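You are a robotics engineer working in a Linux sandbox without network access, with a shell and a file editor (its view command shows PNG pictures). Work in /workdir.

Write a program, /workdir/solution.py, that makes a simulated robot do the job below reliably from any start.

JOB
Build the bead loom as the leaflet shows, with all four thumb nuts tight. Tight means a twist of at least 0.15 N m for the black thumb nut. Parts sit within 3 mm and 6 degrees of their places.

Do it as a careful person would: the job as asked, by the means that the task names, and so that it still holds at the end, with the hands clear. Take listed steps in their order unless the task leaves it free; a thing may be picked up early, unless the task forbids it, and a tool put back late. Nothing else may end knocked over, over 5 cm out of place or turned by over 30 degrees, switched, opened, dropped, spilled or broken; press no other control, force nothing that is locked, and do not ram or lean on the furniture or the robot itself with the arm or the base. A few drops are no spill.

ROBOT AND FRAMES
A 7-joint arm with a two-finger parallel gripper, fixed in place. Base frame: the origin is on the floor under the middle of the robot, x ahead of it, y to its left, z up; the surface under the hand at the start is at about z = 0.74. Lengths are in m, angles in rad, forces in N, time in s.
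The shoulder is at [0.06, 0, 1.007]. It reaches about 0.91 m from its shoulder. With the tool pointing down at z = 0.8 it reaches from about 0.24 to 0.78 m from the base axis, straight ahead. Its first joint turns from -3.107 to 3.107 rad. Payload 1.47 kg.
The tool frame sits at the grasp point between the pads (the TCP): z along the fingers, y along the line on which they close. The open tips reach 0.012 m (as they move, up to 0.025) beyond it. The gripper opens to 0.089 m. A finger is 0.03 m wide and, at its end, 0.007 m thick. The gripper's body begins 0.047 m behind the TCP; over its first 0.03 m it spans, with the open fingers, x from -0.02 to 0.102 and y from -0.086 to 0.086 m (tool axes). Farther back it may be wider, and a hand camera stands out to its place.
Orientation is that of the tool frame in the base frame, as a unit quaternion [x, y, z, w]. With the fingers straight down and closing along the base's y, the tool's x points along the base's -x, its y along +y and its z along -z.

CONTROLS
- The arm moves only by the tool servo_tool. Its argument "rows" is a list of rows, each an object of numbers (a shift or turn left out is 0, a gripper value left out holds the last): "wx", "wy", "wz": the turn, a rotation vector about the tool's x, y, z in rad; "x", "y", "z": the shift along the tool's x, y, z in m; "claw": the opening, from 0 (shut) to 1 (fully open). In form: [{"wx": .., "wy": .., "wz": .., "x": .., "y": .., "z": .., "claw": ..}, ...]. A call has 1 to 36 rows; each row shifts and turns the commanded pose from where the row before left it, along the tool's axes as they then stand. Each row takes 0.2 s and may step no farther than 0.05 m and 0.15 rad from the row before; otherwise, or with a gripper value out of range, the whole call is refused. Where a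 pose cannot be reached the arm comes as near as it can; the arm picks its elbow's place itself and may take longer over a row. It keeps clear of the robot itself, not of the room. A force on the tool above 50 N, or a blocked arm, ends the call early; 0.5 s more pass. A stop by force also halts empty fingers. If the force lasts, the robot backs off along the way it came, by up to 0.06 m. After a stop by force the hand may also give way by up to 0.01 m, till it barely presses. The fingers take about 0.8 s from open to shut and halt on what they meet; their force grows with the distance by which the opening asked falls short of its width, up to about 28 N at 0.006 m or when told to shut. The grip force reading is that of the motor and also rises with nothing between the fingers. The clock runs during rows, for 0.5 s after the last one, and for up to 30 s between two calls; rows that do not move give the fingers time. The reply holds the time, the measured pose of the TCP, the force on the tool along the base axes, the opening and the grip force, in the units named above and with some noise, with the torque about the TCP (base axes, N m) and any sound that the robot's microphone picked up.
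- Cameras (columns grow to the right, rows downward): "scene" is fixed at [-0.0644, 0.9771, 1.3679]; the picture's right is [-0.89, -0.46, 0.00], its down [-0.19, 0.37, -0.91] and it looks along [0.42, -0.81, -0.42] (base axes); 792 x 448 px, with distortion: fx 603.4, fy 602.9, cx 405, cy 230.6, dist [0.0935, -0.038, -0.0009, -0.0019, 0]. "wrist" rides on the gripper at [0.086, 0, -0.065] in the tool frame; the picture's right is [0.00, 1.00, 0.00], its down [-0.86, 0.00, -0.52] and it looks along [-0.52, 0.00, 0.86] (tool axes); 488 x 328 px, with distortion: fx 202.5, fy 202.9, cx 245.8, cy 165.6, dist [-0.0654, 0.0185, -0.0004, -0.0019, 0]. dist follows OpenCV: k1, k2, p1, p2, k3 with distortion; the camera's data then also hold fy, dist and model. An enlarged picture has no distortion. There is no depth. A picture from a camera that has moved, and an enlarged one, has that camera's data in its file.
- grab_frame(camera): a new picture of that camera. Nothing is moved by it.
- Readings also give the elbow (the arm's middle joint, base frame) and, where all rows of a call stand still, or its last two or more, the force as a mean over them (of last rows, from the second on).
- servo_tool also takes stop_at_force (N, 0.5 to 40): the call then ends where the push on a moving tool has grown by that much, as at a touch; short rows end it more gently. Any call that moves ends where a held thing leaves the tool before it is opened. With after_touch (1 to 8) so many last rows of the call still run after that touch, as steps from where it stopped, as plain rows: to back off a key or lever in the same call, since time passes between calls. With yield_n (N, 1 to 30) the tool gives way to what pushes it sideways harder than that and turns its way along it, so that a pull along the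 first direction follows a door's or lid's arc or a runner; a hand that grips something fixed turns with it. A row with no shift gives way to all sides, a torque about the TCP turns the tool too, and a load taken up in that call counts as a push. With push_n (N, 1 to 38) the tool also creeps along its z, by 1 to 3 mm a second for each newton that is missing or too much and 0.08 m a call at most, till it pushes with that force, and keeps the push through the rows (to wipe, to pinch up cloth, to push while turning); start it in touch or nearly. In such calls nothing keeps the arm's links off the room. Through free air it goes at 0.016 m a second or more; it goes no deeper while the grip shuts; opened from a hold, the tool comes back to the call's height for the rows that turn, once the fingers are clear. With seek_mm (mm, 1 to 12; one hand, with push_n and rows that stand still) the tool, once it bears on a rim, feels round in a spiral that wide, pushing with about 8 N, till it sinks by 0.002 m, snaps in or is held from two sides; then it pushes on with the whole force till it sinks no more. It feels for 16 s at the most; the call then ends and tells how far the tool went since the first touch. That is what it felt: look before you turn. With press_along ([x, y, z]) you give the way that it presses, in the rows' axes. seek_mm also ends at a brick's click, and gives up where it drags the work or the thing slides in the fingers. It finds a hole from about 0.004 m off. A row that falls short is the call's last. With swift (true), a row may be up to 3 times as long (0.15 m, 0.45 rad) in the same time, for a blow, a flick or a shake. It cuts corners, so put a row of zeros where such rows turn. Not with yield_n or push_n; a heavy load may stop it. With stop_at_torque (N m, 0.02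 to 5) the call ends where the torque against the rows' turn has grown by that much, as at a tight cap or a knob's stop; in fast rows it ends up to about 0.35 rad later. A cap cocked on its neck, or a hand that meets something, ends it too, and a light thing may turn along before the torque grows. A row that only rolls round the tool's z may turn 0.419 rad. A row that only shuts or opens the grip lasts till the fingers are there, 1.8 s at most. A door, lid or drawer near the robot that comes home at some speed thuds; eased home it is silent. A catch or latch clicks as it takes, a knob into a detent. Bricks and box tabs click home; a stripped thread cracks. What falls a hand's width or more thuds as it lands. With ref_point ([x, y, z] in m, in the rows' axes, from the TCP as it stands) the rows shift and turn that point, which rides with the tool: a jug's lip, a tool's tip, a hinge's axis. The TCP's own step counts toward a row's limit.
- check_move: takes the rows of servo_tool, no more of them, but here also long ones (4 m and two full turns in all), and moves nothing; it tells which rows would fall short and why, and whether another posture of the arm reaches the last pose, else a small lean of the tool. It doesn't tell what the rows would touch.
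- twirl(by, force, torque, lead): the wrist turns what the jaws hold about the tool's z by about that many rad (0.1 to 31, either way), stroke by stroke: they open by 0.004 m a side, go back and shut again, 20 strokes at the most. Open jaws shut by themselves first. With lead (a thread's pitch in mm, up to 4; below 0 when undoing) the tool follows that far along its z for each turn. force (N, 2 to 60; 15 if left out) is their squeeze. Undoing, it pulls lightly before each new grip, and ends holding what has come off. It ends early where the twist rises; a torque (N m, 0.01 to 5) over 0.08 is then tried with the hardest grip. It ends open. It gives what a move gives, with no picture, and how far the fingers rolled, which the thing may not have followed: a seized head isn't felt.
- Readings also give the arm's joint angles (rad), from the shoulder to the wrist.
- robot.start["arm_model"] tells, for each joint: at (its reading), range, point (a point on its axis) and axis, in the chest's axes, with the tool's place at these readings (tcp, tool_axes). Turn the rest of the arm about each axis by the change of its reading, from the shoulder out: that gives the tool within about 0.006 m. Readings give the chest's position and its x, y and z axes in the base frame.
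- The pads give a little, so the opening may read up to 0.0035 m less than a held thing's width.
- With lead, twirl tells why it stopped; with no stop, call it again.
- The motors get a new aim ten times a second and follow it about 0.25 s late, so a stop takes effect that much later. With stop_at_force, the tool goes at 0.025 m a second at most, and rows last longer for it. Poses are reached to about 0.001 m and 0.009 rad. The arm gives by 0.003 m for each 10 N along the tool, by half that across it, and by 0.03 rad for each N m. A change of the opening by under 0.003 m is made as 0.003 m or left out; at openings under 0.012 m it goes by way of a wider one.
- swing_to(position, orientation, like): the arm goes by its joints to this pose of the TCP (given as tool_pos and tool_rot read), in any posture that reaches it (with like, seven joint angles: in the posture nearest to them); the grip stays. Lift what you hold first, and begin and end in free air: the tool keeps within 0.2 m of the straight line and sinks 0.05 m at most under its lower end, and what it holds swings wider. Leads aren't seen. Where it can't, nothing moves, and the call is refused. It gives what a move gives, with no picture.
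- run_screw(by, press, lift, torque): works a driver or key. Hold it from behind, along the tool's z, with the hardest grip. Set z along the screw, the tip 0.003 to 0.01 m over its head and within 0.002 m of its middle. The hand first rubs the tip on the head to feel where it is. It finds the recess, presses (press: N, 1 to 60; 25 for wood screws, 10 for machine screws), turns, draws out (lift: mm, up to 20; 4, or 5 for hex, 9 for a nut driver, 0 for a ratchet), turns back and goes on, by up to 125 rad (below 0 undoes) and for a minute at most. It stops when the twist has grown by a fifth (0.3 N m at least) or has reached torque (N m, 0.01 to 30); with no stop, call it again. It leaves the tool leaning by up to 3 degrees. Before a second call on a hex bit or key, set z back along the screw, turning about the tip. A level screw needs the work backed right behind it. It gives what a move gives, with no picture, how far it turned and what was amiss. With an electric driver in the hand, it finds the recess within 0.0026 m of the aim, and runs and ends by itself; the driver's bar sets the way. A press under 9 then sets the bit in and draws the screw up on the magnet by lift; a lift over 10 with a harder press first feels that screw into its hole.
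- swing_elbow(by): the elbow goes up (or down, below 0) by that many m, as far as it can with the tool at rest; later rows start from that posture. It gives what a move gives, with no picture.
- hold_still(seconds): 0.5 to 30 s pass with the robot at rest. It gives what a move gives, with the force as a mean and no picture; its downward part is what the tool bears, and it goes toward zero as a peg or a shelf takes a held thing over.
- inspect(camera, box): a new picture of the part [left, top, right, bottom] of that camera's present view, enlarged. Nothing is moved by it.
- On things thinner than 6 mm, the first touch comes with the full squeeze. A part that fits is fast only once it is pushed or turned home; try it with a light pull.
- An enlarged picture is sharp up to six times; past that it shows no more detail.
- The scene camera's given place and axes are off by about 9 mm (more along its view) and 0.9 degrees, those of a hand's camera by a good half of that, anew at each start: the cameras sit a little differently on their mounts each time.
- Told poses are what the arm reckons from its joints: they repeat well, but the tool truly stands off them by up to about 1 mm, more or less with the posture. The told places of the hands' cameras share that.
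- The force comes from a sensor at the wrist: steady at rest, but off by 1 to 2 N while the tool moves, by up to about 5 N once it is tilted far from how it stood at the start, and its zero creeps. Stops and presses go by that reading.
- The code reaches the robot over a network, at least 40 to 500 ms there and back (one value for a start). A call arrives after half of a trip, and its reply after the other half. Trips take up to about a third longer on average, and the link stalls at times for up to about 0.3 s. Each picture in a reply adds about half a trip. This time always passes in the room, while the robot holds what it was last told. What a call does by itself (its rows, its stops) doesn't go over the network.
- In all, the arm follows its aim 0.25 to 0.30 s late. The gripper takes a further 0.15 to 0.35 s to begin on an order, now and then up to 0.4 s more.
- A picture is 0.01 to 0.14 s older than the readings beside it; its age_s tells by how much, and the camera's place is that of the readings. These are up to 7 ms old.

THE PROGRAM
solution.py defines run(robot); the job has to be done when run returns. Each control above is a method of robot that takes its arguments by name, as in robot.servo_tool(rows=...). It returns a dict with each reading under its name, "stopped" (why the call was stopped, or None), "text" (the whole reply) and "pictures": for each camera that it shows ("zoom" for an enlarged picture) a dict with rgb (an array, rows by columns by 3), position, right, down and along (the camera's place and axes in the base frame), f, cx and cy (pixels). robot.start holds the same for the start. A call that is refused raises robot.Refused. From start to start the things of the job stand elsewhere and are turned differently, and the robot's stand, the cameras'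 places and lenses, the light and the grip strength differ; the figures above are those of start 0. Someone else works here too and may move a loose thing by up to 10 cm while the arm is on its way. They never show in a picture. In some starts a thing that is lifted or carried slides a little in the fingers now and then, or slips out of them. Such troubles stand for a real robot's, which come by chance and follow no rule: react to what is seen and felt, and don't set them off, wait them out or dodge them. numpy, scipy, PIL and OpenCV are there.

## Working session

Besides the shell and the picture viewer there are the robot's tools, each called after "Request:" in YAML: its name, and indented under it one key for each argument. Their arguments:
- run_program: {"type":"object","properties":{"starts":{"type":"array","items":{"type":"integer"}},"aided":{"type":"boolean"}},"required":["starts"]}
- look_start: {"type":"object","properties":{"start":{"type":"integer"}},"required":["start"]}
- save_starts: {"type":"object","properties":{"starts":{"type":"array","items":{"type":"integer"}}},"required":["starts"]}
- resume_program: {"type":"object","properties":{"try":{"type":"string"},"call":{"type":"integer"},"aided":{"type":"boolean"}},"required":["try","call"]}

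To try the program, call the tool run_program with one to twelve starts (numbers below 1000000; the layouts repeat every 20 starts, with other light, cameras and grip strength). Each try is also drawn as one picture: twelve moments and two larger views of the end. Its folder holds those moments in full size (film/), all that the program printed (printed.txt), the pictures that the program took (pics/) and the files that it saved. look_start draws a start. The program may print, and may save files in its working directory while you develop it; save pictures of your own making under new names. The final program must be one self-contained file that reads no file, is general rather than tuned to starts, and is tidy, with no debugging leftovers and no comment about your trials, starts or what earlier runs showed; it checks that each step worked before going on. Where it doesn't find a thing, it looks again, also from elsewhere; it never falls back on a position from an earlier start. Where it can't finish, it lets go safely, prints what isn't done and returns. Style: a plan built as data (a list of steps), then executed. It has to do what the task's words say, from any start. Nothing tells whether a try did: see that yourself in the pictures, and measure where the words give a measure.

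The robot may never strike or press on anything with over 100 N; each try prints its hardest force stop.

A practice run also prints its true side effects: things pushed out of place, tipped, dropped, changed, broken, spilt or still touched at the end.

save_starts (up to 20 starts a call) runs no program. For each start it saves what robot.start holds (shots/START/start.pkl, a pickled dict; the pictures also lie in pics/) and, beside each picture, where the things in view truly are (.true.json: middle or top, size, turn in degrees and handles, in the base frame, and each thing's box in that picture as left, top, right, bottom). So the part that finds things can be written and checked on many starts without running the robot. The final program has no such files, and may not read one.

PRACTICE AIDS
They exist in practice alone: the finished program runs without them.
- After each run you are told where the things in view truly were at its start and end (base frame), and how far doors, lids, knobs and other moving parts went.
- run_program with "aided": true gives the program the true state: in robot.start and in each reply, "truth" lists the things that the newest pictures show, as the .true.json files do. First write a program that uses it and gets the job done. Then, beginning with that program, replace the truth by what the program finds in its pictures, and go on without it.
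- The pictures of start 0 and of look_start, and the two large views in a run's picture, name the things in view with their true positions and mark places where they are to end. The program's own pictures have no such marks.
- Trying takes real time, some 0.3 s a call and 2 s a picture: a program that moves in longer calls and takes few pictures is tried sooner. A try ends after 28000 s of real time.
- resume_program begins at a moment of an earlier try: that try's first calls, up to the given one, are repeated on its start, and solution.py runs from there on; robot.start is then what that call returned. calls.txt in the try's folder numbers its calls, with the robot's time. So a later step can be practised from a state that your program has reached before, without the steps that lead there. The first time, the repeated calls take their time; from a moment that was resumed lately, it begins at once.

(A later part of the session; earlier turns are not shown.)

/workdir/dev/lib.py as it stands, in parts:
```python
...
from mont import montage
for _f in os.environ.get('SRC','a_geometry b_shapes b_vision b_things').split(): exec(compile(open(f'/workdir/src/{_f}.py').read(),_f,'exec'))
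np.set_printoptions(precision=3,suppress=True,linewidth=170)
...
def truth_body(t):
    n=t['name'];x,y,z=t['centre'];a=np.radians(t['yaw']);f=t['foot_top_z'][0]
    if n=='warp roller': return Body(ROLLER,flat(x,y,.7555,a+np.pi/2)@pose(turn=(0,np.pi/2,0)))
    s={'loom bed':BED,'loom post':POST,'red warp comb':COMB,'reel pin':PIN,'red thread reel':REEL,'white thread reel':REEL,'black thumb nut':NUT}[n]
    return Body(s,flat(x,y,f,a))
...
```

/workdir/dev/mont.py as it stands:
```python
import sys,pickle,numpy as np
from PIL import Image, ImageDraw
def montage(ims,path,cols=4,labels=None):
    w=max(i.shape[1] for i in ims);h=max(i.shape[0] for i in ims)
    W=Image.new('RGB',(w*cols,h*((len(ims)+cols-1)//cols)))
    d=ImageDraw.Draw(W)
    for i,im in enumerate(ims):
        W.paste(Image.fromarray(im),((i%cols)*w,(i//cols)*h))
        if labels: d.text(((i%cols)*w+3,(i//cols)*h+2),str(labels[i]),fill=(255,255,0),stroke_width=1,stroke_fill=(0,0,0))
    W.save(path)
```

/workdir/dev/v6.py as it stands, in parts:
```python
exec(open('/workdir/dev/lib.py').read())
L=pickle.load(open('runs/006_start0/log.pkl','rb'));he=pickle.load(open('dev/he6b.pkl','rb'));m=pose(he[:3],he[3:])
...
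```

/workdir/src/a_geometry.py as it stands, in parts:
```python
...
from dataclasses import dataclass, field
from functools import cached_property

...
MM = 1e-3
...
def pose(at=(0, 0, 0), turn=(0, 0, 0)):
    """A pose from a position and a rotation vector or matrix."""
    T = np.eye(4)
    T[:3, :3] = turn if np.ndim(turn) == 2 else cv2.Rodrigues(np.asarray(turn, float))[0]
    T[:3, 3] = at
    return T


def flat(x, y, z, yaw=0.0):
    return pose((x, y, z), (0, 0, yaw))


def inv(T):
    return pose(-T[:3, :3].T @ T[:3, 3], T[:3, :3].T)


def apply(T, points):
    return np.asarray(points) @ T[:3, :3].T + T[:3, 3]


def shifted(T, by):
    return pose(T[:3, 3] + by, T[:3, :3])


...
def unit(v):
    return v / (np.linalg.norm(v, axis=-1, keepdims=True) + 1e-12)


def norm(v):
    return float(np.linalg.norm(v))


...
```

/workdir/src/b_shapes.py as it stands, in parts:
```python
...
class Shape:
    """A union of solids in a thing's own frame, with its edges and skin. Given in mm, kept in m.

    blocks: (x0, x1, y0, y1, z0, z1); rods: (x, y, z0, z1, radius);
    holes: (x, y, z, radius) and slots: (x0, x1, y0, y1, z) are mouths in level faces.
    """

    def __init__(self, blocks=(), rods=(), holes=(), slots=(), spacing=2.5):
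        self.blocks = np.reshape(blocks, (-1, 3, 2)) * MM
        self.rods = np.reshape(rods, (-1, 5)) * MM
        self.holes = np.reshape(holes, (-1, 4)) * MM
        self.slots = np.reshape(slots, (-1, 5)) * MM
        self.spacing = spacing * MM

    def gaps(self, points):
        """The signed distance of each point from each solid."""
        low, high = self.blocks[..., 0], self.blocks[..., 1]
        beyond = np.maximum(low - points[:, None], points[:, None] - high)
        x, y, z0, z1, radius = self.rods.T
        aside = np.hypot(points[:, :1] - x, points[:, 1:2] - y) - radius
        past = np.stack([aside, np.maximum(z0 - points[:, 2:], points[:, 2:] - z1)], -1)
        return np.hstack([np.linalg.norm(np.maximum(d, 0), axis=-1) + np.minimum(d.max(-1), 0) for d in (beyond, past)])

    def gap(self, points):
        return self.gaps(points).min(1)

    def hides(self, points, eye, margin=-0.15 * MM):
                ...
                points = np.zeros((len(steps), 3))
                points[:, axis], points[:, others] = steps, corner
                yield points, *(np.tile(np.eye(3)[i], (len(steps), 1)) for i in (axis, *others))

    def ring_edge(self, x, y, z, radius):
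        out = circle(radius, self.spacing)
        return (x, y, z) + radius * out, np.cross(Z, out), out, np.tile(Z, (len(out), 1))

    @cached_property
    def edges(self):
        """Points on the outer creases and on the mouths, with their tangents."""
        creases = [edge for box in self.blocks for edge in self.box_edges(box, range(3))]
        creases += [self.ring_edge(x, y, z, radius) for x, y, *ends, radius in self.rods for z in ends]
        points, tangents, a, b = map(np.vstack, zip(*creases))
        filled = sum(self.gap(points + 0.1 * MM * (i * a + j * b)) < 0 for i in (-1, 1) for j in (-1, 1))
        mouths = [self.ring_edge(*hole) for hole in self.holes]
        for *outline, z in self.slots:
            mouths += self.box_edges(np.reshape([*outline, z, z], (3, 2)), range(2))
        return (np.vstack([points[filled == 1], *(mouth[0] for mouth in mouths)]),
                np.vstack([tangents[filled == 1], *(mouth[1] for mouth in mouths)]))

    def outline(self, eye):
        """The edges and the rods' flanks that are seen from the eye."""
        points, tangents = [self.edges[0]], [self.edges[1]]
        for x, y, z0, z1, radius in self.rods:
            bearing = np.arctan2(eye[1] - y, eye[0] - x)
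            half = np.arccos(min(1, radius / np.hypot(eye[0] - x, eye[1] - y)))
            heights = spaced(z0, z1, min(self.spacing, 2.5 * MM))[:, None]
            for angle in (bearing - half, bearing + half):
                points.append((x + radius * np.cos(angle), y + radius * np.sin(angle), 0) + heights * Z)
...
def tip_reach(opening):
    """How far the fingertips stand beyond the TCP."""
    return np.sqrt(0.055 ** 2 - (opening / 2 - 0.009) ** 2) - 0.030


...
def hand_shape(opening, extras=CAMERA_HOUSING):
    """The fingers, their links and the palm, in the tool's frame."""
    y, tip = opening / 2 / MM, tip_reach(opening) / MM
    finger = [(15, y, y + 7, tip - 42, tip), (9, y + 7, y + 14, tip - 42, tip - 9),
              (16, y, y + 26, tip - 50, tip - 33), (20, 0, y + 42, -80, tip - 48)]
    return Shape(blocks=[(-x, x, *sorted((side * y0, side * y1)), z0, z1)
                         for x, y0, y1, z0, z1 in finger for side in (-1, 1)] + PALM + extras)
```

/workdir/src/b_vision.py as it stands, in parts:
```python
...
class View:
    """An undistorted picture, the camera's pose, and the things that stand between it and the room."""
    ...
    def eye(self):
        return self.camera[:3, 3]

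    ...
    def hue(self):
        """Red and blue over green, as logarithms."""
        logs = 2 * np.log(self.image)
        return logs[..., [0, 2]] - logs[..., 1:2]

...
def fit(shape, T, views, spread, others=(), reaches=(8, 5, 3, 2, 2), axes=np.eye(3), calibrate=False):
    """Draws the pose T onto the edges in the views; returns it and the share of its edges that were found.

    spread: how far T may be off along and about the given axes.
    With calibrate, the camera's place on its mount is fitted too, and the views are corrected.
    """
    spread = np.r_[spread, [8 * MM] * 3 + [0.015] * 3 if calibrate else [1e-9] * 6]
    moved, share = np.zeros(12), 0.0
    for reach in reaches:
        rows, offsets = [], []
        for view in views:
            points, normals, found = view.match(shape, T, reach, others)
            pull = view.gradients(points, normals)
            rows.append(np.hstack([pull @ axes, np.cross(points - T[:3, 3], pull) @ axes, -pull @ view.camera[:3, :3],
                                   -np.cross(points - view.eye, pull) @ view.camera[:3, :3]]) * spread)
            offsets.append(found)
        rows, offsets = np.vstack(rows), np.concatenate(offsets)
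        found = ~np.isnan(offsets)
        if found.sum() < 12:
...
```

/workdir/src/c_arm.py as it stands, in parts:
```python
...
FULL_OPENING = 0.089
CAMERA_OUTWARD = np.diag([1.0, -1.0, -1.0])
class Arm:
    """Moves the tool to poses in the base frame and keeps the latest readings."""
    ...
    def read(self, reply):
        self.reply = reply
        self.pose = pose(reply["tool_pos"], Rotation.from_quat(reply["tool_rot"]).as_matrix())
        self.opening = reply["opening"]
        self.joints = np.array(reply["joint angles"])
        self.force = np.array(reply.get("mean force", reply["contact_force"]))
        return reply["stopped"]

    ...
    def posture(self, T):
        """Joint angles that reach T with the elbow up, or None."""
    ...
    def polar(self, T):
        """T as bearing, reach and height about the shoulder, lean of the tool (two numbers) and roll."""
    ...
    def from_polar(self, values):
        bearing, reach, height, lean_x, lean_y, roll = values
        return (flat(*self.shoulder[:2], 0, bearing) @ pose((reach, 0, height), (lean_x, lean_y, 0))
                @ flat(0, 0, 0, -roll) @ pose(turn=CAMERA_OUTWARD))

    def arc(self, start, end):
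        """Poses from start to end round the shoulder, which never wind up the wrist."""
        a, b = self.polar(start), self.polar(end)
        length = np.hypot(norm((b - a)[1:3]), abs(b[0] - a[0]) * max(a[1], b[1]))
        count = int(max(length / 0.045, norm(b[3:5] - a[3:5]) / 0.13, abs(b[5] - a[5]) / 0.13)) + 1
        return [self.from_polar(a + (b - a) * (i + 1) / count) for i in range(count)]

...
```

```bash
cd /workdir; python - <<'EOF'
s=open('src/b_shapes.py').read()
s=s.replace('''    holes: (x, y, z, radius) and slots: (x0, x1, y0, y1, z) are mouths in level faces.
    """

    def __init__(self, blocks=(), rods=(), holes=(), slots=(), spacing=2.5):
        self.blocks = np.reshape(blocks, (-1, 3, 2)) * MM
''','''    fuzz: blocks that show no clear edges; holes: (x, y, z, radius) and slots: (x0, x1, y0, y1, z),
    which are mouths in level faces.
    """

    def __init__(self, blocks=(), rods=(), fuzz=(), holes=(), slots=(), spacing=2.5):
        self.blocks = np.reshape([*blocks, *fuzz], (-1, 3, 2)) * MM
        self.sharp = self.blocks[:len(blocks)]
''')
s=s.replace("creases = [edge for box in self.blocks for","creases = [edge for box in self.sharp for")
s=s.replace('''    def gaps(self, points):
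        """The signed distance of each point from each solid."""
''','''    def gap(self, points):
        """The signed distance of each point from the shape."""
''')
s=s.replace('''        return np.hstack([np.linalg.norm(np.maximum(d, 0), axis=-1) + np.minimum(d.max(-1), 0) for d in (beyond, past)])

    def gap(self, points):
        return self.gaps(points).min(1)
''','''        gaps = [np.linalg.norm(np.maximum(d, 0), axis=-1) + np.minimum(d.max(-1), 0) for d in (beyond, past)]
        return np.hstack(gaps).min(1)
''')
s=s.replace('''    @cached_property
    def core(self):''','''    @cached_property
    def corners(self):
        return np.array([corner for box in self.blocks for corner in itertools.product(*box)])

    @cached_property
    def middle(self):
        return (self.skin.min(0) + self.skin.max(0)) / 2

    @cached_property
    def radius(self):
        return np.linalg.norm(self.skin - self.middle, axis=1).max()

    @cached_property
    def core(self):''')
open('src/b_shapes.py','w').write(s)
s=open('src/b_vision.py').read()
s=s.replace('''    moved, share = np.zeros(12), 0.0
    for reach in reaches:
        rows, offsets = [], []
''','''    moved, share = np.zeros(12), 0.0
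    for reach in reaches:
        rows, offsets = [np.zeros((0, 12))], [np.zeros(0)]
''')
open('src/b_vision.py','w').write(s)
EOF
cat > src/b_things.py <<'EOF'


# ---------------------------------------------------------------- the things and the plan

TABLE = 0.74
FELT = 5 * MM
BED_TOP = 18 * MM
QUARTER = np.pi / 2
CORNERS = [(end, side) for end in (-1, 1) for side in (-1, 1)]
SPINS = [flat(0, 0, 0, angle) for angle in np.arange(24) * np.pi / 12]


@dataclass(eq=False)
class Kind:
    """A sort of thing.

    hue: see View.hue. rests: how it can rest, the usual way first, each as a turn and the yaw after which it
    looks the same. turns: the poses in which it is the same thing. pinches: a frame (y along the jaws' travel,
    z the usual way in) and the width there. bites: how far the fingertips may go past that frame, in mm.
    """
    name: str
    shape: Shape
    hue: tuple
    rests: list = field(default_factory=lambda: [((0, 0, 0), np.pi)])
    turns: list = field(default_factory=lambda: [np.eye(4)])
    pinches: list = field(default_factory=list)
    bites: tuple = ()

    def stances(self, step, rests=slice(1)):
        """Its poses at rest round the origin, turned in steps that move its ends by about one and a half steps."""
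        poses = []
        for turn, period in self.rests[rests]:
            T = pose(turn=turn) @ pose(-self.shape.middle)
            T = shifted(T, -apply(T, self.shape.skin)[:, 2].min() * Z)
            count = int(period * self.shape.radius / (1.7 * step)) + 1
            poses += [flat(0, 0, 0, period * i / count) @ T for i in range(count)]
        return poses


def from_above(height, yaw=0.0):
    return flat(0, 0, height * MM, yaw) @ pose(turn=(np.pi, 0, 0))


def with_flip(turns, height):
    return turns + [from_above(height) @ T for T in turns]


BED = Kind("bed", Shape(
    blocks=[(-170, 170, -70, 70, 0, 18)], rods=[(148 * end, 40 * side, 10, 66, 3) for end, side in CORNERS],
    holes=[(35 * end, 50, 18, 4.1) for end in (-1, 1)],
    slots=[(110 * end - 4.3, 110 * end + 4.3, -45.3, 45.3, 18) for end in (-1, 1)]
    + [(141 * end - 17.5, 141 * end + 17.5, 40 * side - 9.5, 40 * side + 9.5, 18) for end, side in CORNERS],
    spacing=4), (0.42, -0.46))
TRAY = Shape(blocks=[(-140, 140, -105, 105, 0, 5), (-140, -133, -105, 105, 0, 14), (133, 140, -105, 105, 0, 14),
                     (-140, 140, -105, -98, 0, 14), (-140, 140, 98, 105, 0, 14)], spacing=6)
TRAYS = [Kind("green tray", TRAY, (-0.45, -0.45)), Kind("blue tray", TRAY, (-0.15, 0.32))]
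LEAFLET = Kind("leaflet", Shape(blocks=[(0, 1, -210, 210, 0, 297)], spacing=10), (0.08, -0.1))
HOLDER = Kind("holder", Shape(blocks=[(-15, 15, -87.5, 87.5, 0, 12)], spacing=4), (0.35, -0.3))

POST = Kind("post", Shape(blocks=[(-2.4, 17, -9, 9, 0, 45), (-17, -11.6, -9, 9, 0, 45), (-17, 17, -9, 9, 0, 28.6)],
                          holes=[(7, 0, z, 3.75) for z in (0, 45)], spacing=2), (0.25, -0.3),
            rests=[(QUARTER * turn, 2 * np.pi) for turn in (0 * X, X, -X, Y, -Y, 2 * X)],
            pinches=[(from_above(33), 18 * MM), (from_above(33, QUARTER), 34 * MM)], bites=(12, 6, 0, -5))
ROLLER = Kind("roller", Shape(rods=[(0, 0, -30, 30, 10.5), (0, 0, -52, 52, 4)], spacing=2), (0.2, -0.3),
              rests=[(QUARTER * Y, np.pi)], turns=with_flip(SPINS[:1], 0),
              pinches=[(pose(turn=QUARTER * Y), 21 * MM)], bites=(4, 0, -3))
NUT = Kind("thumb nut", Shape(rods=[(0, 0, 0, 15, 12), (0, 0, 0, 3, 16), (0, 0, 0, 16, 11)],
                              holes=[(0, 0, z, 3.7) for z in (0, 16)], spacing=2), (-0.05, -0.12),
           rests=[(0 * X, 0), (np.pi * X, 0)], turns=SPINS, pinches=[(from_above(10), 24 * MM)], bites=(5, 2, -1))
COMB = Kind("comb", Shape(blocks=[(-3.8, 3.8, -45, 45, 0, 52)], fuzz=[(-3, 3, -43, 43, 52, 58)]), (0.6, -0.25),
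            rests=[(0 * X, np.pi), (QUARTER * Y, 2 * np.pi)], turns=SPINS[::12],
            pinches=[(from_above(44, QUARTER), 7.6 * MM)], bites=(12, 8, 4, 0))
PIN = Kind("pin", Shape(rods=[(0, 0, 1, 54, 4), (0, 0, 0, 55, 3)], spacing=2), (0.3, -0.45),
           rests=[(0 * X, 0), (QUARTER * Y, np.pi)], turns=with_flip(SPINS, 55),
           pinches=[(from_above(42), 8 * MM)], bites=(12, 6, 0, -3, -6))
REEL = Kind("reel", Shape(rods=[(0, 0, 0, 30, 13), (0, 0, 0, 3, 15), (0, 0, 27, 30, 15)],
                          holes=[(0, 0, z, 4.65) for z in (0, 30)], spacing=2), (0.2, -0.3),
            rests=[(0 * X, 0), (QUARTER * Y, np.pi)], turns=with_flip(SPINS, 30),
            pinches=[(from_above(15), 30 * MM)], bites=(10, 5, 0))
IN_HOLDER = {COMB: flat(0, 27.5 * MM, 2 * MM), PIN: flat(0, -57.5 * MM, 2 * MM)}


@dataclass(eq=False)
class Thing:
    kind: Kind
    pose: np.ndarray
    step: "Step" = None
    redness: float = 0.0

    @property
    def shape(self):
        return self.kind.shape

    @property
    def middle(self):
        return apply(self.pose, self.shape.middle)


@dataclass(eq=False)
class Step:
    """One part to fit. seat: its pose on the bed; rims: the heights above the seat (mm) at which it meets a guide."""
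    name: str
    kind: Kind
    seat: np.ndarray
    rims: tuple
    twist: float = 0.0
    red: bool = None


def on_bed(x, y, z, yaw=0.0):
    return flat(x * MM, y * MM, z * MM, yaw)


PLAN = [
    *(Step(f"post {i}", POST, on_bed(141 * end, 40 * side, 12, np.pi * (end < 0)), (55, 6))
      for i, (end, side) in enumerate(CORNERS, 1)),
    *(Step(f"roller {i}", ROLLER, on_bed(134 * end, 0, 44.6, QUARTER) @ pose(turn=QUARTER * Y), (23,))
      for i, end in enumerate((-1, 1), 1)),
    *(Step(f"thumb nut {i}", NUT, on_bed(148 * end, 40 * side, 57), (10,), twist=0.25)
      for i, (end, side) in enumerate(CORNERS, 1)),
    *(Step(f"comb {i}", COMB, on_bed(110 * end, 0, 8), (10,)) for i, end in enumerate((-1, 1), 1)),
    *(Step(f"pin {i}", PIN, on_bed(35 * end, 50, 8), (10,)) for i, end in enumerate((-1, 1), 1)),
    Step("red reel", REEL, on_bed(-35, 50, 18), (45,), red=True),
    Step("white reel", REEL, on_bed(35, 50, 18), (45,), red=False),
]
EOF
cat > src/d_plan.py <<'EOF'


# ---------------------------------------------------------------- choosing grips and viewpoints

CARRY_HEIGHT = TABLE + 0.088
CAMERA = np.array([0.086, 0, -0.065])


def clearance(hand, T, things):
    """The least distance from the hand at T to the things and to the table."""
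    corners = apply(T, hand.corners)
    gap = corners[:, 2].min() - TABLE
    for thing in things:
        if norm((thing.middle - T[:3, 3])[:2]) < thing.shape.radius + 0.2:
            skin = apply(inv(T) @ thing.pose, thing.shape.skin)
            gap = min(gap, hand.gap(skin).min(), thing.shape.gap(apply(inv(thing.pose), corners)).min())
    return gap


def lifted(T, low_points):
    """The tool's pose T, raised until these points of its frame are at the carrying height."""
    return shifted(T, max(0.0, CARRY_HEIGHT - apply(T, low_points)[:, 2].min()) * Z)


@dataclass(eq=False)
class Grip:
    """The tool's pose in a part's frame, the part's width there, and a cost that grows as the hold gets poorer."""
    pose: np.ndarray
    width: float
    cost: float


@cache
def grips(kind):
    found = []
    for (frame, width), tilt, flip, bite in itertools.product(kind.pinches, range(-90, 91, 10), (0, np.pi), kind.bites):
        tip = tip_reach(width)
        G = frame @ flat(0, 0, 0, flip) @ pose(turn=np.radians(tilt) * Y) @ pose((bite * MM - tip) * Z)
        skin = apply(inv(G), kind.shape.skin)
        touched = skin[(abs(skin[:, 1]) > width / 2 - 0.3 * MM) & (abs(skin[:, 0]) < 0.015) & (skin[:, 2] < tip)]
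        if len(touched) > 3 and hand_shape(width).gap(skin).min() > -0.3 * MM:
            hold = np.ptp(touched, axis=0)
            found.append(Grip(G, width, 0.005 / (hold[2] + 0.003) + 0.005 / (norm(hold) + 0.001) + width * 8))
    return found


@dataclass(eq=False)
class Reach:
    """A part's pose (one of those in which it is the same), the opening round it, and the cost of being there."""
    pose: np.ndarray
    opening: float
    cost: float


class Planner:
    """Finds grips and viewpoints that the arm can reach without touching anything."""

    def __init__(self, arm):
        self.arm = arm

    def strain(self, T):
        lean, roll = np.arccos(np.clip(-T[2, 2], -1, 1)), self.arm.polar(T)[5]
        return np.inf if lean > 1.35 or abs(roll) > 2.6 else (lean / 0.4) ** 2 + lean + (roll / 2) ** 4 + abs(roll) / 20

    def reachable(self, T):
        spare = 8 * MM * unit((T[:3, 3] - self.arm.shoulder) * (1, 1, 0))
        return self.arm.posture(shifted(T, spare)) is not None

    def options(self, kind, T, grip):
        """The part's equal poses at T, the easiest first."""
        poses = [T @ turn for turn in kind.turns if (T @ turn @ grip.pose)[2, 2] < -0.2]
        return sorted(((self.strain(P @ grip.pose), P) for P in poses), key=lambda option: option[0])

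    def reach(self, kind, T, grip, things, margins, bound=np.inf):
        """The cheapest way to have the hand round a part at T, if there is one under the bound."""
        best = None
        for (strain, P), margin in itertools.product(self.options(kind, T, grip), margins):
            cost, tool = strain + (margins[0] - margin) / 6, P @ grip.pose
            if cost >= bound:
                continue
            hand = hand_shape(grip.width + 2 * margin * MM)
            low = np.vstack([hand.corners, apply(inv(grip.pose), kind.shape.skin)])
            if not (self.reachable(tool) and self.reachable(lifted(tool, low))):
                continue
            gap = min(clearance(hand, tool, things), clearance(hand_shape(grip.width), tool, things))
            cost += (max(0.0, 6 * MM - gap) / (3.5 * MM)) ** 2
            if gap > 1.2 * MM and cost < bound:
                best, bound = Reach(P, grip.width + 2 * margin * MM, cost), cost
        return best

    def transfer(self, kind, start, end, things, level=False):
        """The cheapest (cost, grip, pick, place) that takes a part from start to end, or None."""
        ranked, best = [], None
        for grip in grips(kind):
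            sides = [self.options(kind, T, grip) for T in (start, end)]
            if all(sides) and not (level and (end @ grip.pose)[2, 2] > -0.999):
                ranked.append((grip.cost + sides[0][0][0] + sides[1][0][0], sides[1][0][0], grip))
        for least, least_place, grip in sorted(ranked, key=lambda entry: entry[0]):
            bound = best[0] if best else 40.0
            if least >= bound:
                break
            pick = self.reach(kind, start, grip, things, (7, 4, 2.5), bound - grip.cost - least_place)
            place = pick and self.reach(kind, end, grip, things, (4, 2), bound - grip.cost - pick.cost)
            if place:
                best = grip.cost + pick.cost + place.cost, grip, pick, place
        return best

    def viewpoint(self, target, distance, things, roll=0.0, slant=0.3):
        """A tool pose from which the camera sees the target, as near as may be to this roll and slant."""
        bearing = np.arctan2(*(target - self.arm.shoulder)[1::-1])
        for turn, less in sorted(itertools.product((1, 0.7, 0.4, 0), np.arange(0, 1.2, 0.15)),
                                 key=lambda change: change[1] - change[0]):
            side = flat(*target, bearing - roll * turn) @ pose(turn=(slant - less) * Y)
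            T = side @ pose(distance * Z, -0.33 * Y) @ pose(turn=CAMERA_OUTWARD) @ pose(-CAMERA)
            hand = hand_shape(FULL_OPENING)
            if (apply(T, hand.corners)[:, 2].min() > CARRY_HEIGHT and self.reachable(T)
                    and clearance(hand, T, things) > 0.03):
                return T
        return None

    def route(self, start, end, hand, things):
        """Poses from start to end that keep off the things, by a way nearer to the robot where need be."""
        best = -np.inf, None
        for inward, upward in ((0, 0), (0.04, 0.02), (0.08, 0.04), (0.14, 0.06)):
            between = (self.arm.polar(start) + self.arm.polar(end)) / 2 + (0, -inward, upward, 0, 0, 0)
            stops = [start, *[self.arm.from_polar(between)] * (inward > 0), end]
            path = [T for a, b in zip(stops, stops[1:]) for T in self.arm.arc(a, b)]
            gap = min(clearance(hand, T, things) for T in path)
            if gap > min(0.02, *(clearance(hand, T, things) - 2 * MM for T in (start, end))):
                return path
            best = max(best, (gap, path), key=lambda entry: entry[0])
        return best[1]
EOF
sed -i 's/^from functools import cached_property/from functools import cache, cached_property/' src/a_geometry.py
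python - <<'EOF'
s=open('/workdir/dev/lib.py').read()
s=s.replace("'a_geometry b_shapes b_vision b_things'","'a_geometry b_shapes b_vision b_things c_arm d_plan'").replace('Body(','Thing(')
open('/workdir/dev/lib.py','w').write(s)
EOF
cat > dev/p1.py <<'EOF'
exec(open('/workdir/dev/lib.py').read())
import json
from types import SimpleNamespace as NS
for k in range(int(sys.argv[1]),20,2):
    t0=time.time()
    st=pickle.load(open(f'shots/{k}/start.pkl','rb'));tr=json.load(open(glob.glob(f'shots/{k}/pics/*scene*.true.json')[0]))['things']
    arm=Arm(NS(start=st));pl=Planner(arm);B=[truth_body(t) for t in tr];bed=B[0]
    fix=[bed]
    for c in [b for b in B if b.kind is COMB]:
        p=min((b for b in B if b.kind is PIN),key=lambda b:norm(b.middle-c.middle));u=(c.pose-p.pose)[:3,3];F=flat(*c.pose[:2,3],TABLE,np.arctan2(-u[0],u[1]))
        fix+=[Thing(HOLDER,F@flat(0,-.0275,.005)),Thing(TRAYS[0],F@flat(-.09,-.025,0))]
    mid=(fix[2].pose+fix[4].pose)[:3,3]/2;u=(fix[4].pose-fix[2].pose)[:3,3];u*=np.sign(np.cross(u,mid)[2])
    fix.append(Thing(LEAFLET,flat(*mid,np.arctan2(u[0],-u[1]))@flat(.19,0,0)@pose(turn=(0,np.pi/6,0))))
    parts=B[1:];txt=''
    for step in PLAN:
        C=[p for p in parts if p.kind is step.kind and p.step is None]
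        if not C: continue
        R=[(pl.transfer(p.kind,p.pose,bed.pose@step.seat,fix+[o for o in parts if o is not p],level=step.twist>0),p) for p in C[:1]]
        r,p=R[0]
        if r is None: txt+=f' {step.name}:NONE';p.step=step;p.pose=bed.pose@step.seat;continue
        c,g,a,b=r;A=arm.polar(a.pose@g.pose);Bq=arm.polar(b.pose@g.pose)
        txt+=f" {step.kind.name[-4:]}{c:.1f}"+(f"(l{np.degrees(norm(A[3:5])):.0f},w{g.width*1e3:.0f},o{(a.opening-g.width)*500:.0f},r{A[5]:.1f},{Bq[5]:.1f})" if c>2 else '')
        p.step=step;p.pose=b.pose
    print(k,txt,round(time.time()-t0))
EOF
(python dev/p1.py 0 > /tmp/a.txt & python dev/p1.py 1 > /tmp/b.txt; wait); cat /tmp/a.txt /tmp/b.txt
```

```text
0  post1.1 post0.9 post0.7 post0.6 ller2.1(l0,w21,o7,r-1.1,0.1) ller2.1(l10,w21,o7,r0.8,-0.4)  nut2.2(l0,w24,o7,r-0.9,0.1)  nut0.9  nut1.0 comb2.0(l0,w8,o7,r-1.1,0.0) comb2.0 pin0.5 pin0.4 reel1.2 reel1.2 17
2  post0.6 post0.7 post0.6 post1.5 ller2.2(l10,w21,o7,r-1.1,-0.6) ller2.1(l10,w21,o7,r1.0,-0.2)  nut0.9  nut1.0  nut1.0 comb3.5(l10,w8,o7,r-1.2,-0.6) comb 2:NONE pin0.4 pin4.9(l30,w8,o7,r-0.1,0.2) reel1.2 reel1.9 35
4  post1.7 post3.1(l0,w34,o7,r0.3,-2.1) post0.5 post2.2(l0,w18,o7,r-0.8,2.2) ller2.2(l10,w21,o7,r-0.9,1.1) ller2.1(l0,w21,o7,r1.0,0.7)  nut0.9  nut0.9  nut1.1 comb2.1(l0,w8,o7,r-1.0,1.1) comb2.1(l0,w8,o7,r1.0,0.8) pin0.5 pin0.5 reel1.2 reel1.2 15
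6  post0.6 post1.6 post0.7 post0.7 ller2.1(l10,w21,o7,r-0.9,0.4) ller2.2(l0,w21,o7,r1.2,0.8)  nut0.9  nut1.0  nut0.9 comb2.0(l0,w8,o7,r-1.0,0.4) comb2.2(l0,w8,o7,r1.2,0.8) pin0.5 pin0.4 reel1.2 reel1.2 10
8  post1.7 post0.6 post0.5 post0.7 ller2.3(l10,w21,o7,r-1.0,1.1) ller2.2(l10,w21,o7,r1.0,0.8)  nut0.9  nut0.9  nut2.5(l0,w24,o7,r0.0,0.1) comb2.2(l0,w8,o7,r-1.1,1.1) comb3.4(l10,w8,o7,r1.0,0.9) pin0.5 pin2.7(l20,w8,o7,r-0.1,0.1) reel1.2 reel1.9 29
10  post0.7 post0.7 post1.0 post0.8 ller2.2(l10,w21,o7,r-1.1,-0.6) ller2.1(l0,w21,o7,r0.9,-0.0)  nut1.0  nut0.9  nut2.5(l0,w24,o7,r-0.0,-0.0) comb2.1(l0,w8,o7,r-1.2,-0.5) comb2.0 pin0.4 pin1.2 reel1.2 reel1.2 27
12  post0.9 post1.0 post0.7 post0.6 ller2.1(l10,w21,o7,r-1.1,0.1) ller2.1(l10,w21,o7,r1.0,-0.4)  nut0.9  nut0.9  nut1.1 comb2.1(l0,w8,o7,r-1.2,0.0) comb3.4(l10,w8,o7,r1.1,-0.4) pin0.5 pin2.7(l20,w8,o7,r-0.1,0.0) reel1.2 reel1.2 23
14  post0.5 post2.3(l0,w34,o7,r0.5,-2.2) post0.6 post0.6 ller2.2(l0,w21,o7,r-1.0,1.0) ller2.2(l10,w21,o7,r1.2,0.5)  nut0.9  nut0.9  nut2.4(l0,w24,o7,r0.9,0.0) comb2.1(l0,w8,o7,r-1.1,0.9) comb2.1(l0,w8,o7,r1.2,0.6) pin0.5 pin0.5 reel1.2 reel1.3 17
16  post0.7 post0.8 post0.6 post1.5 ller2.1(l0,w21,o7,r-1.1,0.1) ller2.1(l10,w21,o7,r0.8,-0.5)  nut0.9  nut0.9  nut0.9 comb2.1(l0,w8,o7,r-1.2,0.0) comb2.0 pin0.5 pin1.2 reel1.2 reel1.2 14
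18  post0.9 post0.6 post1.0 post0.6 ller2.1(l10,w21,o7,r-1.0,0.2) ller2.2(l10,w21,o7,r1.2,-0.3)  nut1.0  nut0.9  nut0.9 comb3.4(l10,w8,o7,r-1.0,0.2) comb2.1(l0,w8,o7,r1.2,-0.2) pin0.5 pin1.2 reel1.2 reel1.2 15
1  post1.2 post0.6 post0.7 post0.6 ller2.1(l10,w21,o7,r-1.0,0.1) ller2.1(l10,w21,o7,r0.9,-0.4)  nut1.0  nut1.0  nut1.0 comb2.0(l0,w8,o7,r-1.1,0.0) comb2.0 pin0.5 pin0.4 reel1.2 reel1.2 13
3  post1.3 post0.6 post1.4 post0.8 ller2.1(l10,w21,o7,r-1.0,0.2) ller2.1(l10,w21,o7,r0.9,-0.2)  nut0.9  nut0.9  nut0.9 comb 1:NONE comb2.0 pin1.2 pin1.2 reel1.2 reel1.2 22
5  post0.7 post0.6 post0.7 post1.3 ller2.2(l10,w21,o7,r-1.2,0.2) ller2.1(l10,w21,o7,r0.8,-0.3)  nut0.9  nut0.9  nut0.9 comb2.1(l0,w8,o7,r-1.2,0.2) comb3.3(l10,w8,o7,r0.8,-0.2) pin0.4 pin2.7(l20,w8,o7,r-0.0,-0.1) reel1.2 reel1.9 25
7  post1.3 post0.6 post0.5 post1.3 ller2.5(l10,w21,o7,r-1.1,1.5) ller2.3(l10,w21,o7,r0.9,1.4)  nut0.9  nut0.9  nut0.9 comb2.4(l0,w8,o7,r-1.2,1.5) comb2.3(l0,w8,o7,r0.9,1.4) pin0.4 pin1.2 reel1.4 reel1.2 17
9  post0.7 post0.6 post1.3 post1.2 ller2.1(l10,w21,o7,r-1.1,0.2) ller2.1(l10,w21,o7,r1.1,-0.2)  nut0.9  nut1.3  nut0.9 comb 1:NONE comb 2:NONE pin0.5 pin2.7(l20,w8,o7,r-0.0,-0.1) reel1.2 reel1.2 29
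11  post0.7 post0.7 post1.1 post0.7 ller2.1(l10,w21,o7,r-1.0,0.1) ller2.1(l0,w21,o7,r0.7,-0.5)  nut0.9  nut0.9  nut0.9 comb2.0(l0,w8,o7,r-1.1,0.0) comb2.0 pin0.5 pin1.2 reel1.2 reel1.2 15
13  post1.0 post0.7 post1.1 post1.3 ller2.1(l10,w21,o7,r-1.1,-0.1) ller2.1(l10,w21,o7,r1.0,-0.5)  nut0.9  nut0.9  nut0.9 comb 1:NONE comb 2:NONE pin0.4 pin2.7(l20,w8,o7,r-0.1,-0.0) reel1.2 reel1.9 33
15  post0.7 post0.6 post0.8 post0.6 ller2.1(l10,w21,o7,r-0.8,0.3) ller2.1(l0,w21,o7,r0.9,-0.3)  nut1.0  nut1.0  nut2.1(l0,w24,o7,r0.8,-0.1) comb2.0 comb2.0(l0,w8,o7,r1.0,-0.2) pin0.5 pin0.5 reel1.3 reel1.2 22
17  post0.5 post0.5 post1.1 post0.7 ller2.4(l0,w21,o7,r-1.1,1.3) ller2.2(l10,w21,o7,r0.9,1.1)  nut1.0  nut0.9  nut0.9 comb2.3(l0,w8,o7,r-1.2,1.3) comb2.1(l0,w8,o7,r0.9,1.1) pin0.5 pin0.4 reel1.2 reel1.2 14
19  post0.7 post1.7 post2.1(l0,w18,o7,r-2.2,0.9) post2.3(l0,w18,o7,r-2.3,0.8) ller2.2(l0,w21,o7,r-1.1,-1.1) ller2.1(l10,w21,o7,r1.0,-0.7)  nut0.9  nut0.9  nut1.2 comb2.2(l0,w8,o7,r-1.2,-1.1) comb2.1(l0,w8,o7,r1.0,-0.8) pin0.4 pin1.2 reel1.2 reel1.2 16
```

```bash
cd /workdir; cat > dev/p2.py <<'EOF'
exec(open('/workdir/dev/lib.py').read())
import json
from types import SimpleNamespace as NS
for k in range(20):
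    st=pickle.load(open(f'shots/{k}/start.pkl','rb'));tr=json.load(open(glob.glob(f'shots/{k}/pics/*scene*.true.json')[0]))['things']
    arm=Arm(NS(start=st));B=[truth_body(t) for t in tr];bed=B[0];t=''
    for c in [b for b in B if b.kind is COMB]:
        d=(c.pose[:3,3]-arm.shoulder)[:2];ax=c.pose[:2,1];t+=f' comb r{norm(d):.3f} axis{np.degrees(np.arccos(abs(ax@unit(d)))):.0f}'
    t+=' studs %.3f'%max(norm((apply(bed.pose,[.148*a,.04*b,0])-arm.shoulder)[:2]) for a,b in CORNERS)
    t+=' rollers '+' '.join('%.3f'%norm((b.pose[:3,3]-arm.shoulder)[:2]) for b in B if b.kind is ROLLER)
    t+=' nuts %.3f'%max(norm((b.pose[:3,3]-arm.shoulder)[:2]) for b in B if b.kind is NUT)
    print(k,t,arm.shoulder)
for z in(.78,.81,.83,.87,.9):
  for lean in(0,.05,.1,.17,.26,.35):
    r=.6
    while arm.posture(arm.from_polar([0,r,z,0,-lean,0])) is not None: r+=.002
    print(z,lean,round(r,3),end=' | ')
  print()
print(arm.model['range'])
EOF
python dev/p2.py
```

```text
0  comb r0.542 axis65 comb r0.644 axis50 studs 0.566 rollers 0.487 0.584 nuts 0.553 [0.06  0.    1.007]
1  comb r0.644 axis60 comb r0.631 axis52 studs 0.564 rollers 0.594 0.568 nuts 0.537 [0.06  0.    1.007]
2  comb r0.714 axis69 comb r0.761 axis61 studs 0.688 rollers 0.656 0.695 nuts 0.674 [0.06  0.    1.007]
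3  comb r0.756 axis61 comb r0.702 axis56 studs 0.674 rollers 0.705 0.637 nuts 0.615 [0.06  0.    1.007]
4  comb r0.677 axis57 comb r0.620 axis60 studs 0.595 rollers 0.630 0.553 nuts 0.575 [0.06  0.    1.007]
5  comb r0.648 axis70 comb r0.727 axis48 studs 0.626 rollers 0.590 0.668 nuts 0.581 [ 0.06  -0.     1.007]
6  comb r0.642 axis58 comb r0.655 axis71 studs 0.574 rollers 0.594 0.585 nuts 0.512 [0.06  0.    1.007]
7  comb r0.601 axis69 comb r0.692 axis52 studs 0.617 rollers 0.544 0.630 nuts 0.537 [0.06  0.    1.007]
8  comb r0.677 axis63 comb r0.708 axis59 studs 0.655 rollers 0.625 0.642 nuts 0.641 [0.06  0.    1.007]
9  comb r0.733 axis64 comb r0.735 axis63 studs 0.611 rollers 0.679 0.668 nuts 0.583 [0.06  0.    1.007]
10  comb r0.533 axis67 comb r0.659 axis55 studs 0.558 rollers 0.477 0.595 nuts 0.466 [0.06  0.    1.007]
11  comb r0.549 axis62 comb r0.652 axis44 studs 0.539 rollers 0.497 0.594 nuts 0.425 [0.06  0.    1.007]
12  comb r0.667 axis66 comb r0.713 axis61 studs 0.624 rollers 0.611 0.646 nuts 0.548 [0.06  0.    1.007]
13  comb r0.722 axis67 comb r0.748 axis60 studs 0.715 rollers 0.666 0.681 nuts 0.566 [0.06  0.    1.007]
14  comb r0.664 axis61 comb r0.613 axis68 studs 0.585 rollers 0.613 0.545 nuts 0.549 [0.06  0.    1.007]
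15  comb r0.585 axis54 comb r0.579 axis57 studs 0.470 rollers 0.541 0.513 nuts 0.465 [ 0.06  -0.     1.007]
16  comb r0.520 axis68 comb r0.676 axis47 studs 0.571 rollers 0.463 0.616 nuts 0.583 [0.06  0.    1.007]
17  comb r0.540 axis66 comb r0.630 axis54 studs 0.565 rollers 0.485 0.566 nuts 0.638 [0.06  0.    1.007]
18  comb r0.713 axis59 comb r0.676 axis70 studs 0.645 rollers 0.664 0.607 nuts 0.576 [0.06  0.    1.007]
19  comb r0.604 axis66 comb r0.693 axis59 studs 0.603 rollers 0.548 0.627 nuts 0.641 [ 0.06  -0.     1.007]
0.78 0 0.726 | 0.78 0.05 0.738 | 0.78 0.1 0.75 | 0.78 0.17 0.768 | 0.78 0.26 0.788 | 0.78 0.35 0.806 | 
0.81 0 0.724 | 0.81 0.05 0.738 | 0.81 0.1 0.75 | 0.81 0.17 0.766 | 0.81 0.26 0.788 | 0.81 0.35 0.806 | 
0.83 0 0.724 | 0.83 0.05 0.736 | 0.83 0.1 0.748 | 0.83 0.17 0.766 | 0.83 0.26 0.786 | 0.83 0.35 0.806 | 
0.87 0 0.718 | 0.87 0.05 0.73 | 0.87 0.1 0.744 | 0.87 0.17 0.76 | 0.87 0.26 0.782 | 0.87 0.35 0.804 | 
0.9 0 0.712 | 0.9 0.05 0.724 | 0.9 0.1 0.738 | 0.9 0.17 0.756 | 0.9 0.26 0.778 | 0.9 0.35 0.8 | 
[[-3.054  3.054]
 [-2.025  2.059]
 [-3.054  3.054]
 [-0.052  3.159]
 [-3.054  3.054]
 [-1.658  3.107]
 [-3.054  3.054]]
```

```bash
cd /workdir; python - <<'EOF'
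s=open('src/d_plan.py').read()
s=s.replace('''            hold = np.ptp(touched, axis=0)
            found.append(Grip(G, width, 0.005 / (hold[2] + 0.003) + 0.005 / (norm(hold) + 0.001) + width * 8))
''','''            depth, extent = tip - touched[:, 2].min(), norm(np.ptp(touched[:, ::2], axis=0))
            off_centre = norm(apply(inv(G), kind.shape.middle)[:1] - touched[:, :1].mean(0))
            found.append(Grip(G, width, 0.006 / (depth + 0.001) + 0.004 / (extent + 0.001) + 8 * width + 15 * off_centre))
''')
s=s.replace('''    def reachable(self, T):
        spare = 8 * MM * unit((T[:3, 3] - self.arm.shoulder) * (1, 1, 0))
        return self.arm.posture(shifted(T, spare)) is not None
''','''    def reachable(self, T, spare=6 * MM):
        return self.arm.posture(shifted(T, spare * unit((T[:3, 3] - self.arm.shoulder) * (1, 1, 0)))) is not None
''').replace("self.reachable(lifted(tool, low))","self.reachable(lifted(tool, low), 2 * MM)")
open('src/d_plan.py','w').write(s)
s=open('src/b_things.py').read()
s=s.replace("pinches=[(from_above(44, QUARTER), 7.6 * MM)], bites=(12, 8, 4, 0))","pinches=[(flat(0, y * MM, 0) @ from_above(48, QUARTER), 7.6 * MM) for y in (0, -20, 20)],\n            bites=(10, 8, 6, 4, 2, 0))")
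open('src/b_things.py','w').write(s)
s=open('dev/p1.py').read()
s=s.replace("if not C: continue","if not C: continue\n        if step.kind is not COMB: C[0].step=step;C[0].pose=bed.pose@step.seat;continue").replace("if c>2","+str(apply(g.pose,[0,0,tip_reach(g.width)]).round(3))+f'o{(b.opening-g.width)*500:.0f}' if c>0")
open('dev/p1b.py','w').write(s)
EOF
(python dev/p1b.py 0 > /tmp/a.txt & python dev/p1b.py 1 > /tmp/b.txt; wait); cat /tmp/a.txt /tmp/b.txt
```

```text
0  comb1.9(l0,w8,o7,r-1.1,0.0)[ 0.    -0.     0.046]o2 comb1.8(l0,w8,o7,r0.9,-0.4)[ 0.    -0.     0.046]o2 15
2  comb2.7(l10,w8,o7,r-1.2,-0.6)[0.    0.    0.048]o2 comb5.5(l20,w8,o7,r1.1,-0.2)[ 0.    -0.019  0.046]o2 16
4  comb2.0(l0,w8,o7,r-1.0,1.1)[ 0.    -0.     0.046]o2 comb1.9(l0,w8,o7,r1.0,0.8)[ 0.    -0.     0.046]o2 13
6  comb1.9(l0,w8,o7,r-1.0,0.4)[ 0.    -0.     0.046]o2 comb2.0(l0,w8,o7,r1.2,0.8)[ 0.    -0.     0.046]o2 12
8  comb2.0(l0,w8,o7,r-1.1,1.1)[ 0.    -0.     0.046]o2 comb1.9(l0,w8,o7,r1.0,0.9)[ 0.    -0.     0.046]o2 9
10  comb1.9(l0,w8,o7,r-1.2,-0.5)[ 0.    -0.     0.046]o2 comb1.8(l0,w8,o7,r1.0,-0.1)[ 0.    -0.     0.046]o2 13
12  comb1.9(l0,w8,o7,r-1.2,0.0)[ 0.    -0.     0.046]o2 comb2.7(l10,w8,o7,r1.1,-0.4)[0.    0.    0.048]o2 14
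14  comb2.0(l0,w8,o7,r-1.1,0.9)[ 0.    -0.     0.046]o2 comb2.0(l0,w8,o7,r1.2,0.6)[ 0.    -0.     0.046]o2 14
16  comb1.9(l0,w8,o7,r-1.2,0.0)[ 0.    -0.     0.046]o2 comb1.8(l0,w8,o7,r0.8,-0.4)[ 0.    -0.     0.046]o2 11
18  comb2.6(l10,w8,o7,r-1.0,0.2)[0.    0.    0.048]o2 comb1.9(l0,w8,o7,r1.2,-0.2)[ 0.    -0.     0.046]o2 14
1  comb1.9(l0,w8,o7,r-1.1,0.0)[ 0.    -0.     0.046]o2 comb1.8(l0,w8,o7,r0.9,-0.4)[ 0.    -0.     0.046]o2 14
3  comb5.5(l20,w8,o7,r-1.1,0.2)[0.    0.019 0.046]o2 comb1.9(l0,w8,o7,r1.0,-0.2)[ 0.    -0.     0.046]o2 11
5  comb2.0(l0,w8,o7,r-1.2,0.2)[ 0.    -0.     0.046]o2 comb2.6(l10,w8,o7,r0.8,-0.2)[0.    0.    0.048]o2 11
7  comb2.3(l0,w8,o7,r-1.2,1.5)[ 0.    -0.     0.046]o2 comb2.1(l0,w8,o7,r0.9,1.4)[ 0.    -0.     0.046]o2 15
9  comb4.0(l10,w8,o7,r-1.2,0.2)[ 0.    -0.019  0.042]o2 comb4.0(l10,w8,o7,r1.1,-0.2)[0.    0.019 0.042]o2 16
11  comb1.9(l0,w8,o7,r-1.1,0.0)[ 0.    -0.     0.046]o2 comb1.8(l0,w8,o7,r0.8,-0.5)[ 0.    -0.     0.046]o2 12
13  comb2.7(l10,w8,o7,r-1.2,-0.1)[0.    0.    0.048]o2 comb4.7(l20,w8,o7,r1.1,-0.4)[0.    0.    0.048]o2 12
15  comb1.9(l0,w8,o7,r-1.0,0.3)[ 0.    -0.     0.046]o2 comb1.9(l0,w8,o7,r1.0,-0.2)[ 0.    -0.     0.046]o2 14
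17  comb2.2(l0,w8,o7,r-1.2,1.3)[ 0.    -0.     0.046]o2 comb2.0(l0,w8,o7,r0.9,1.1)[ 0.    -0.     0.046]o2 14
19  comb2.0(l0,w8,o7,r-1.2,-1.1)[ 0.    -0.     0.046]o2 comb1.9(l0,w8,o7,r1.0,-0.8)[ 0.    -0.     0.046]o2 11
```

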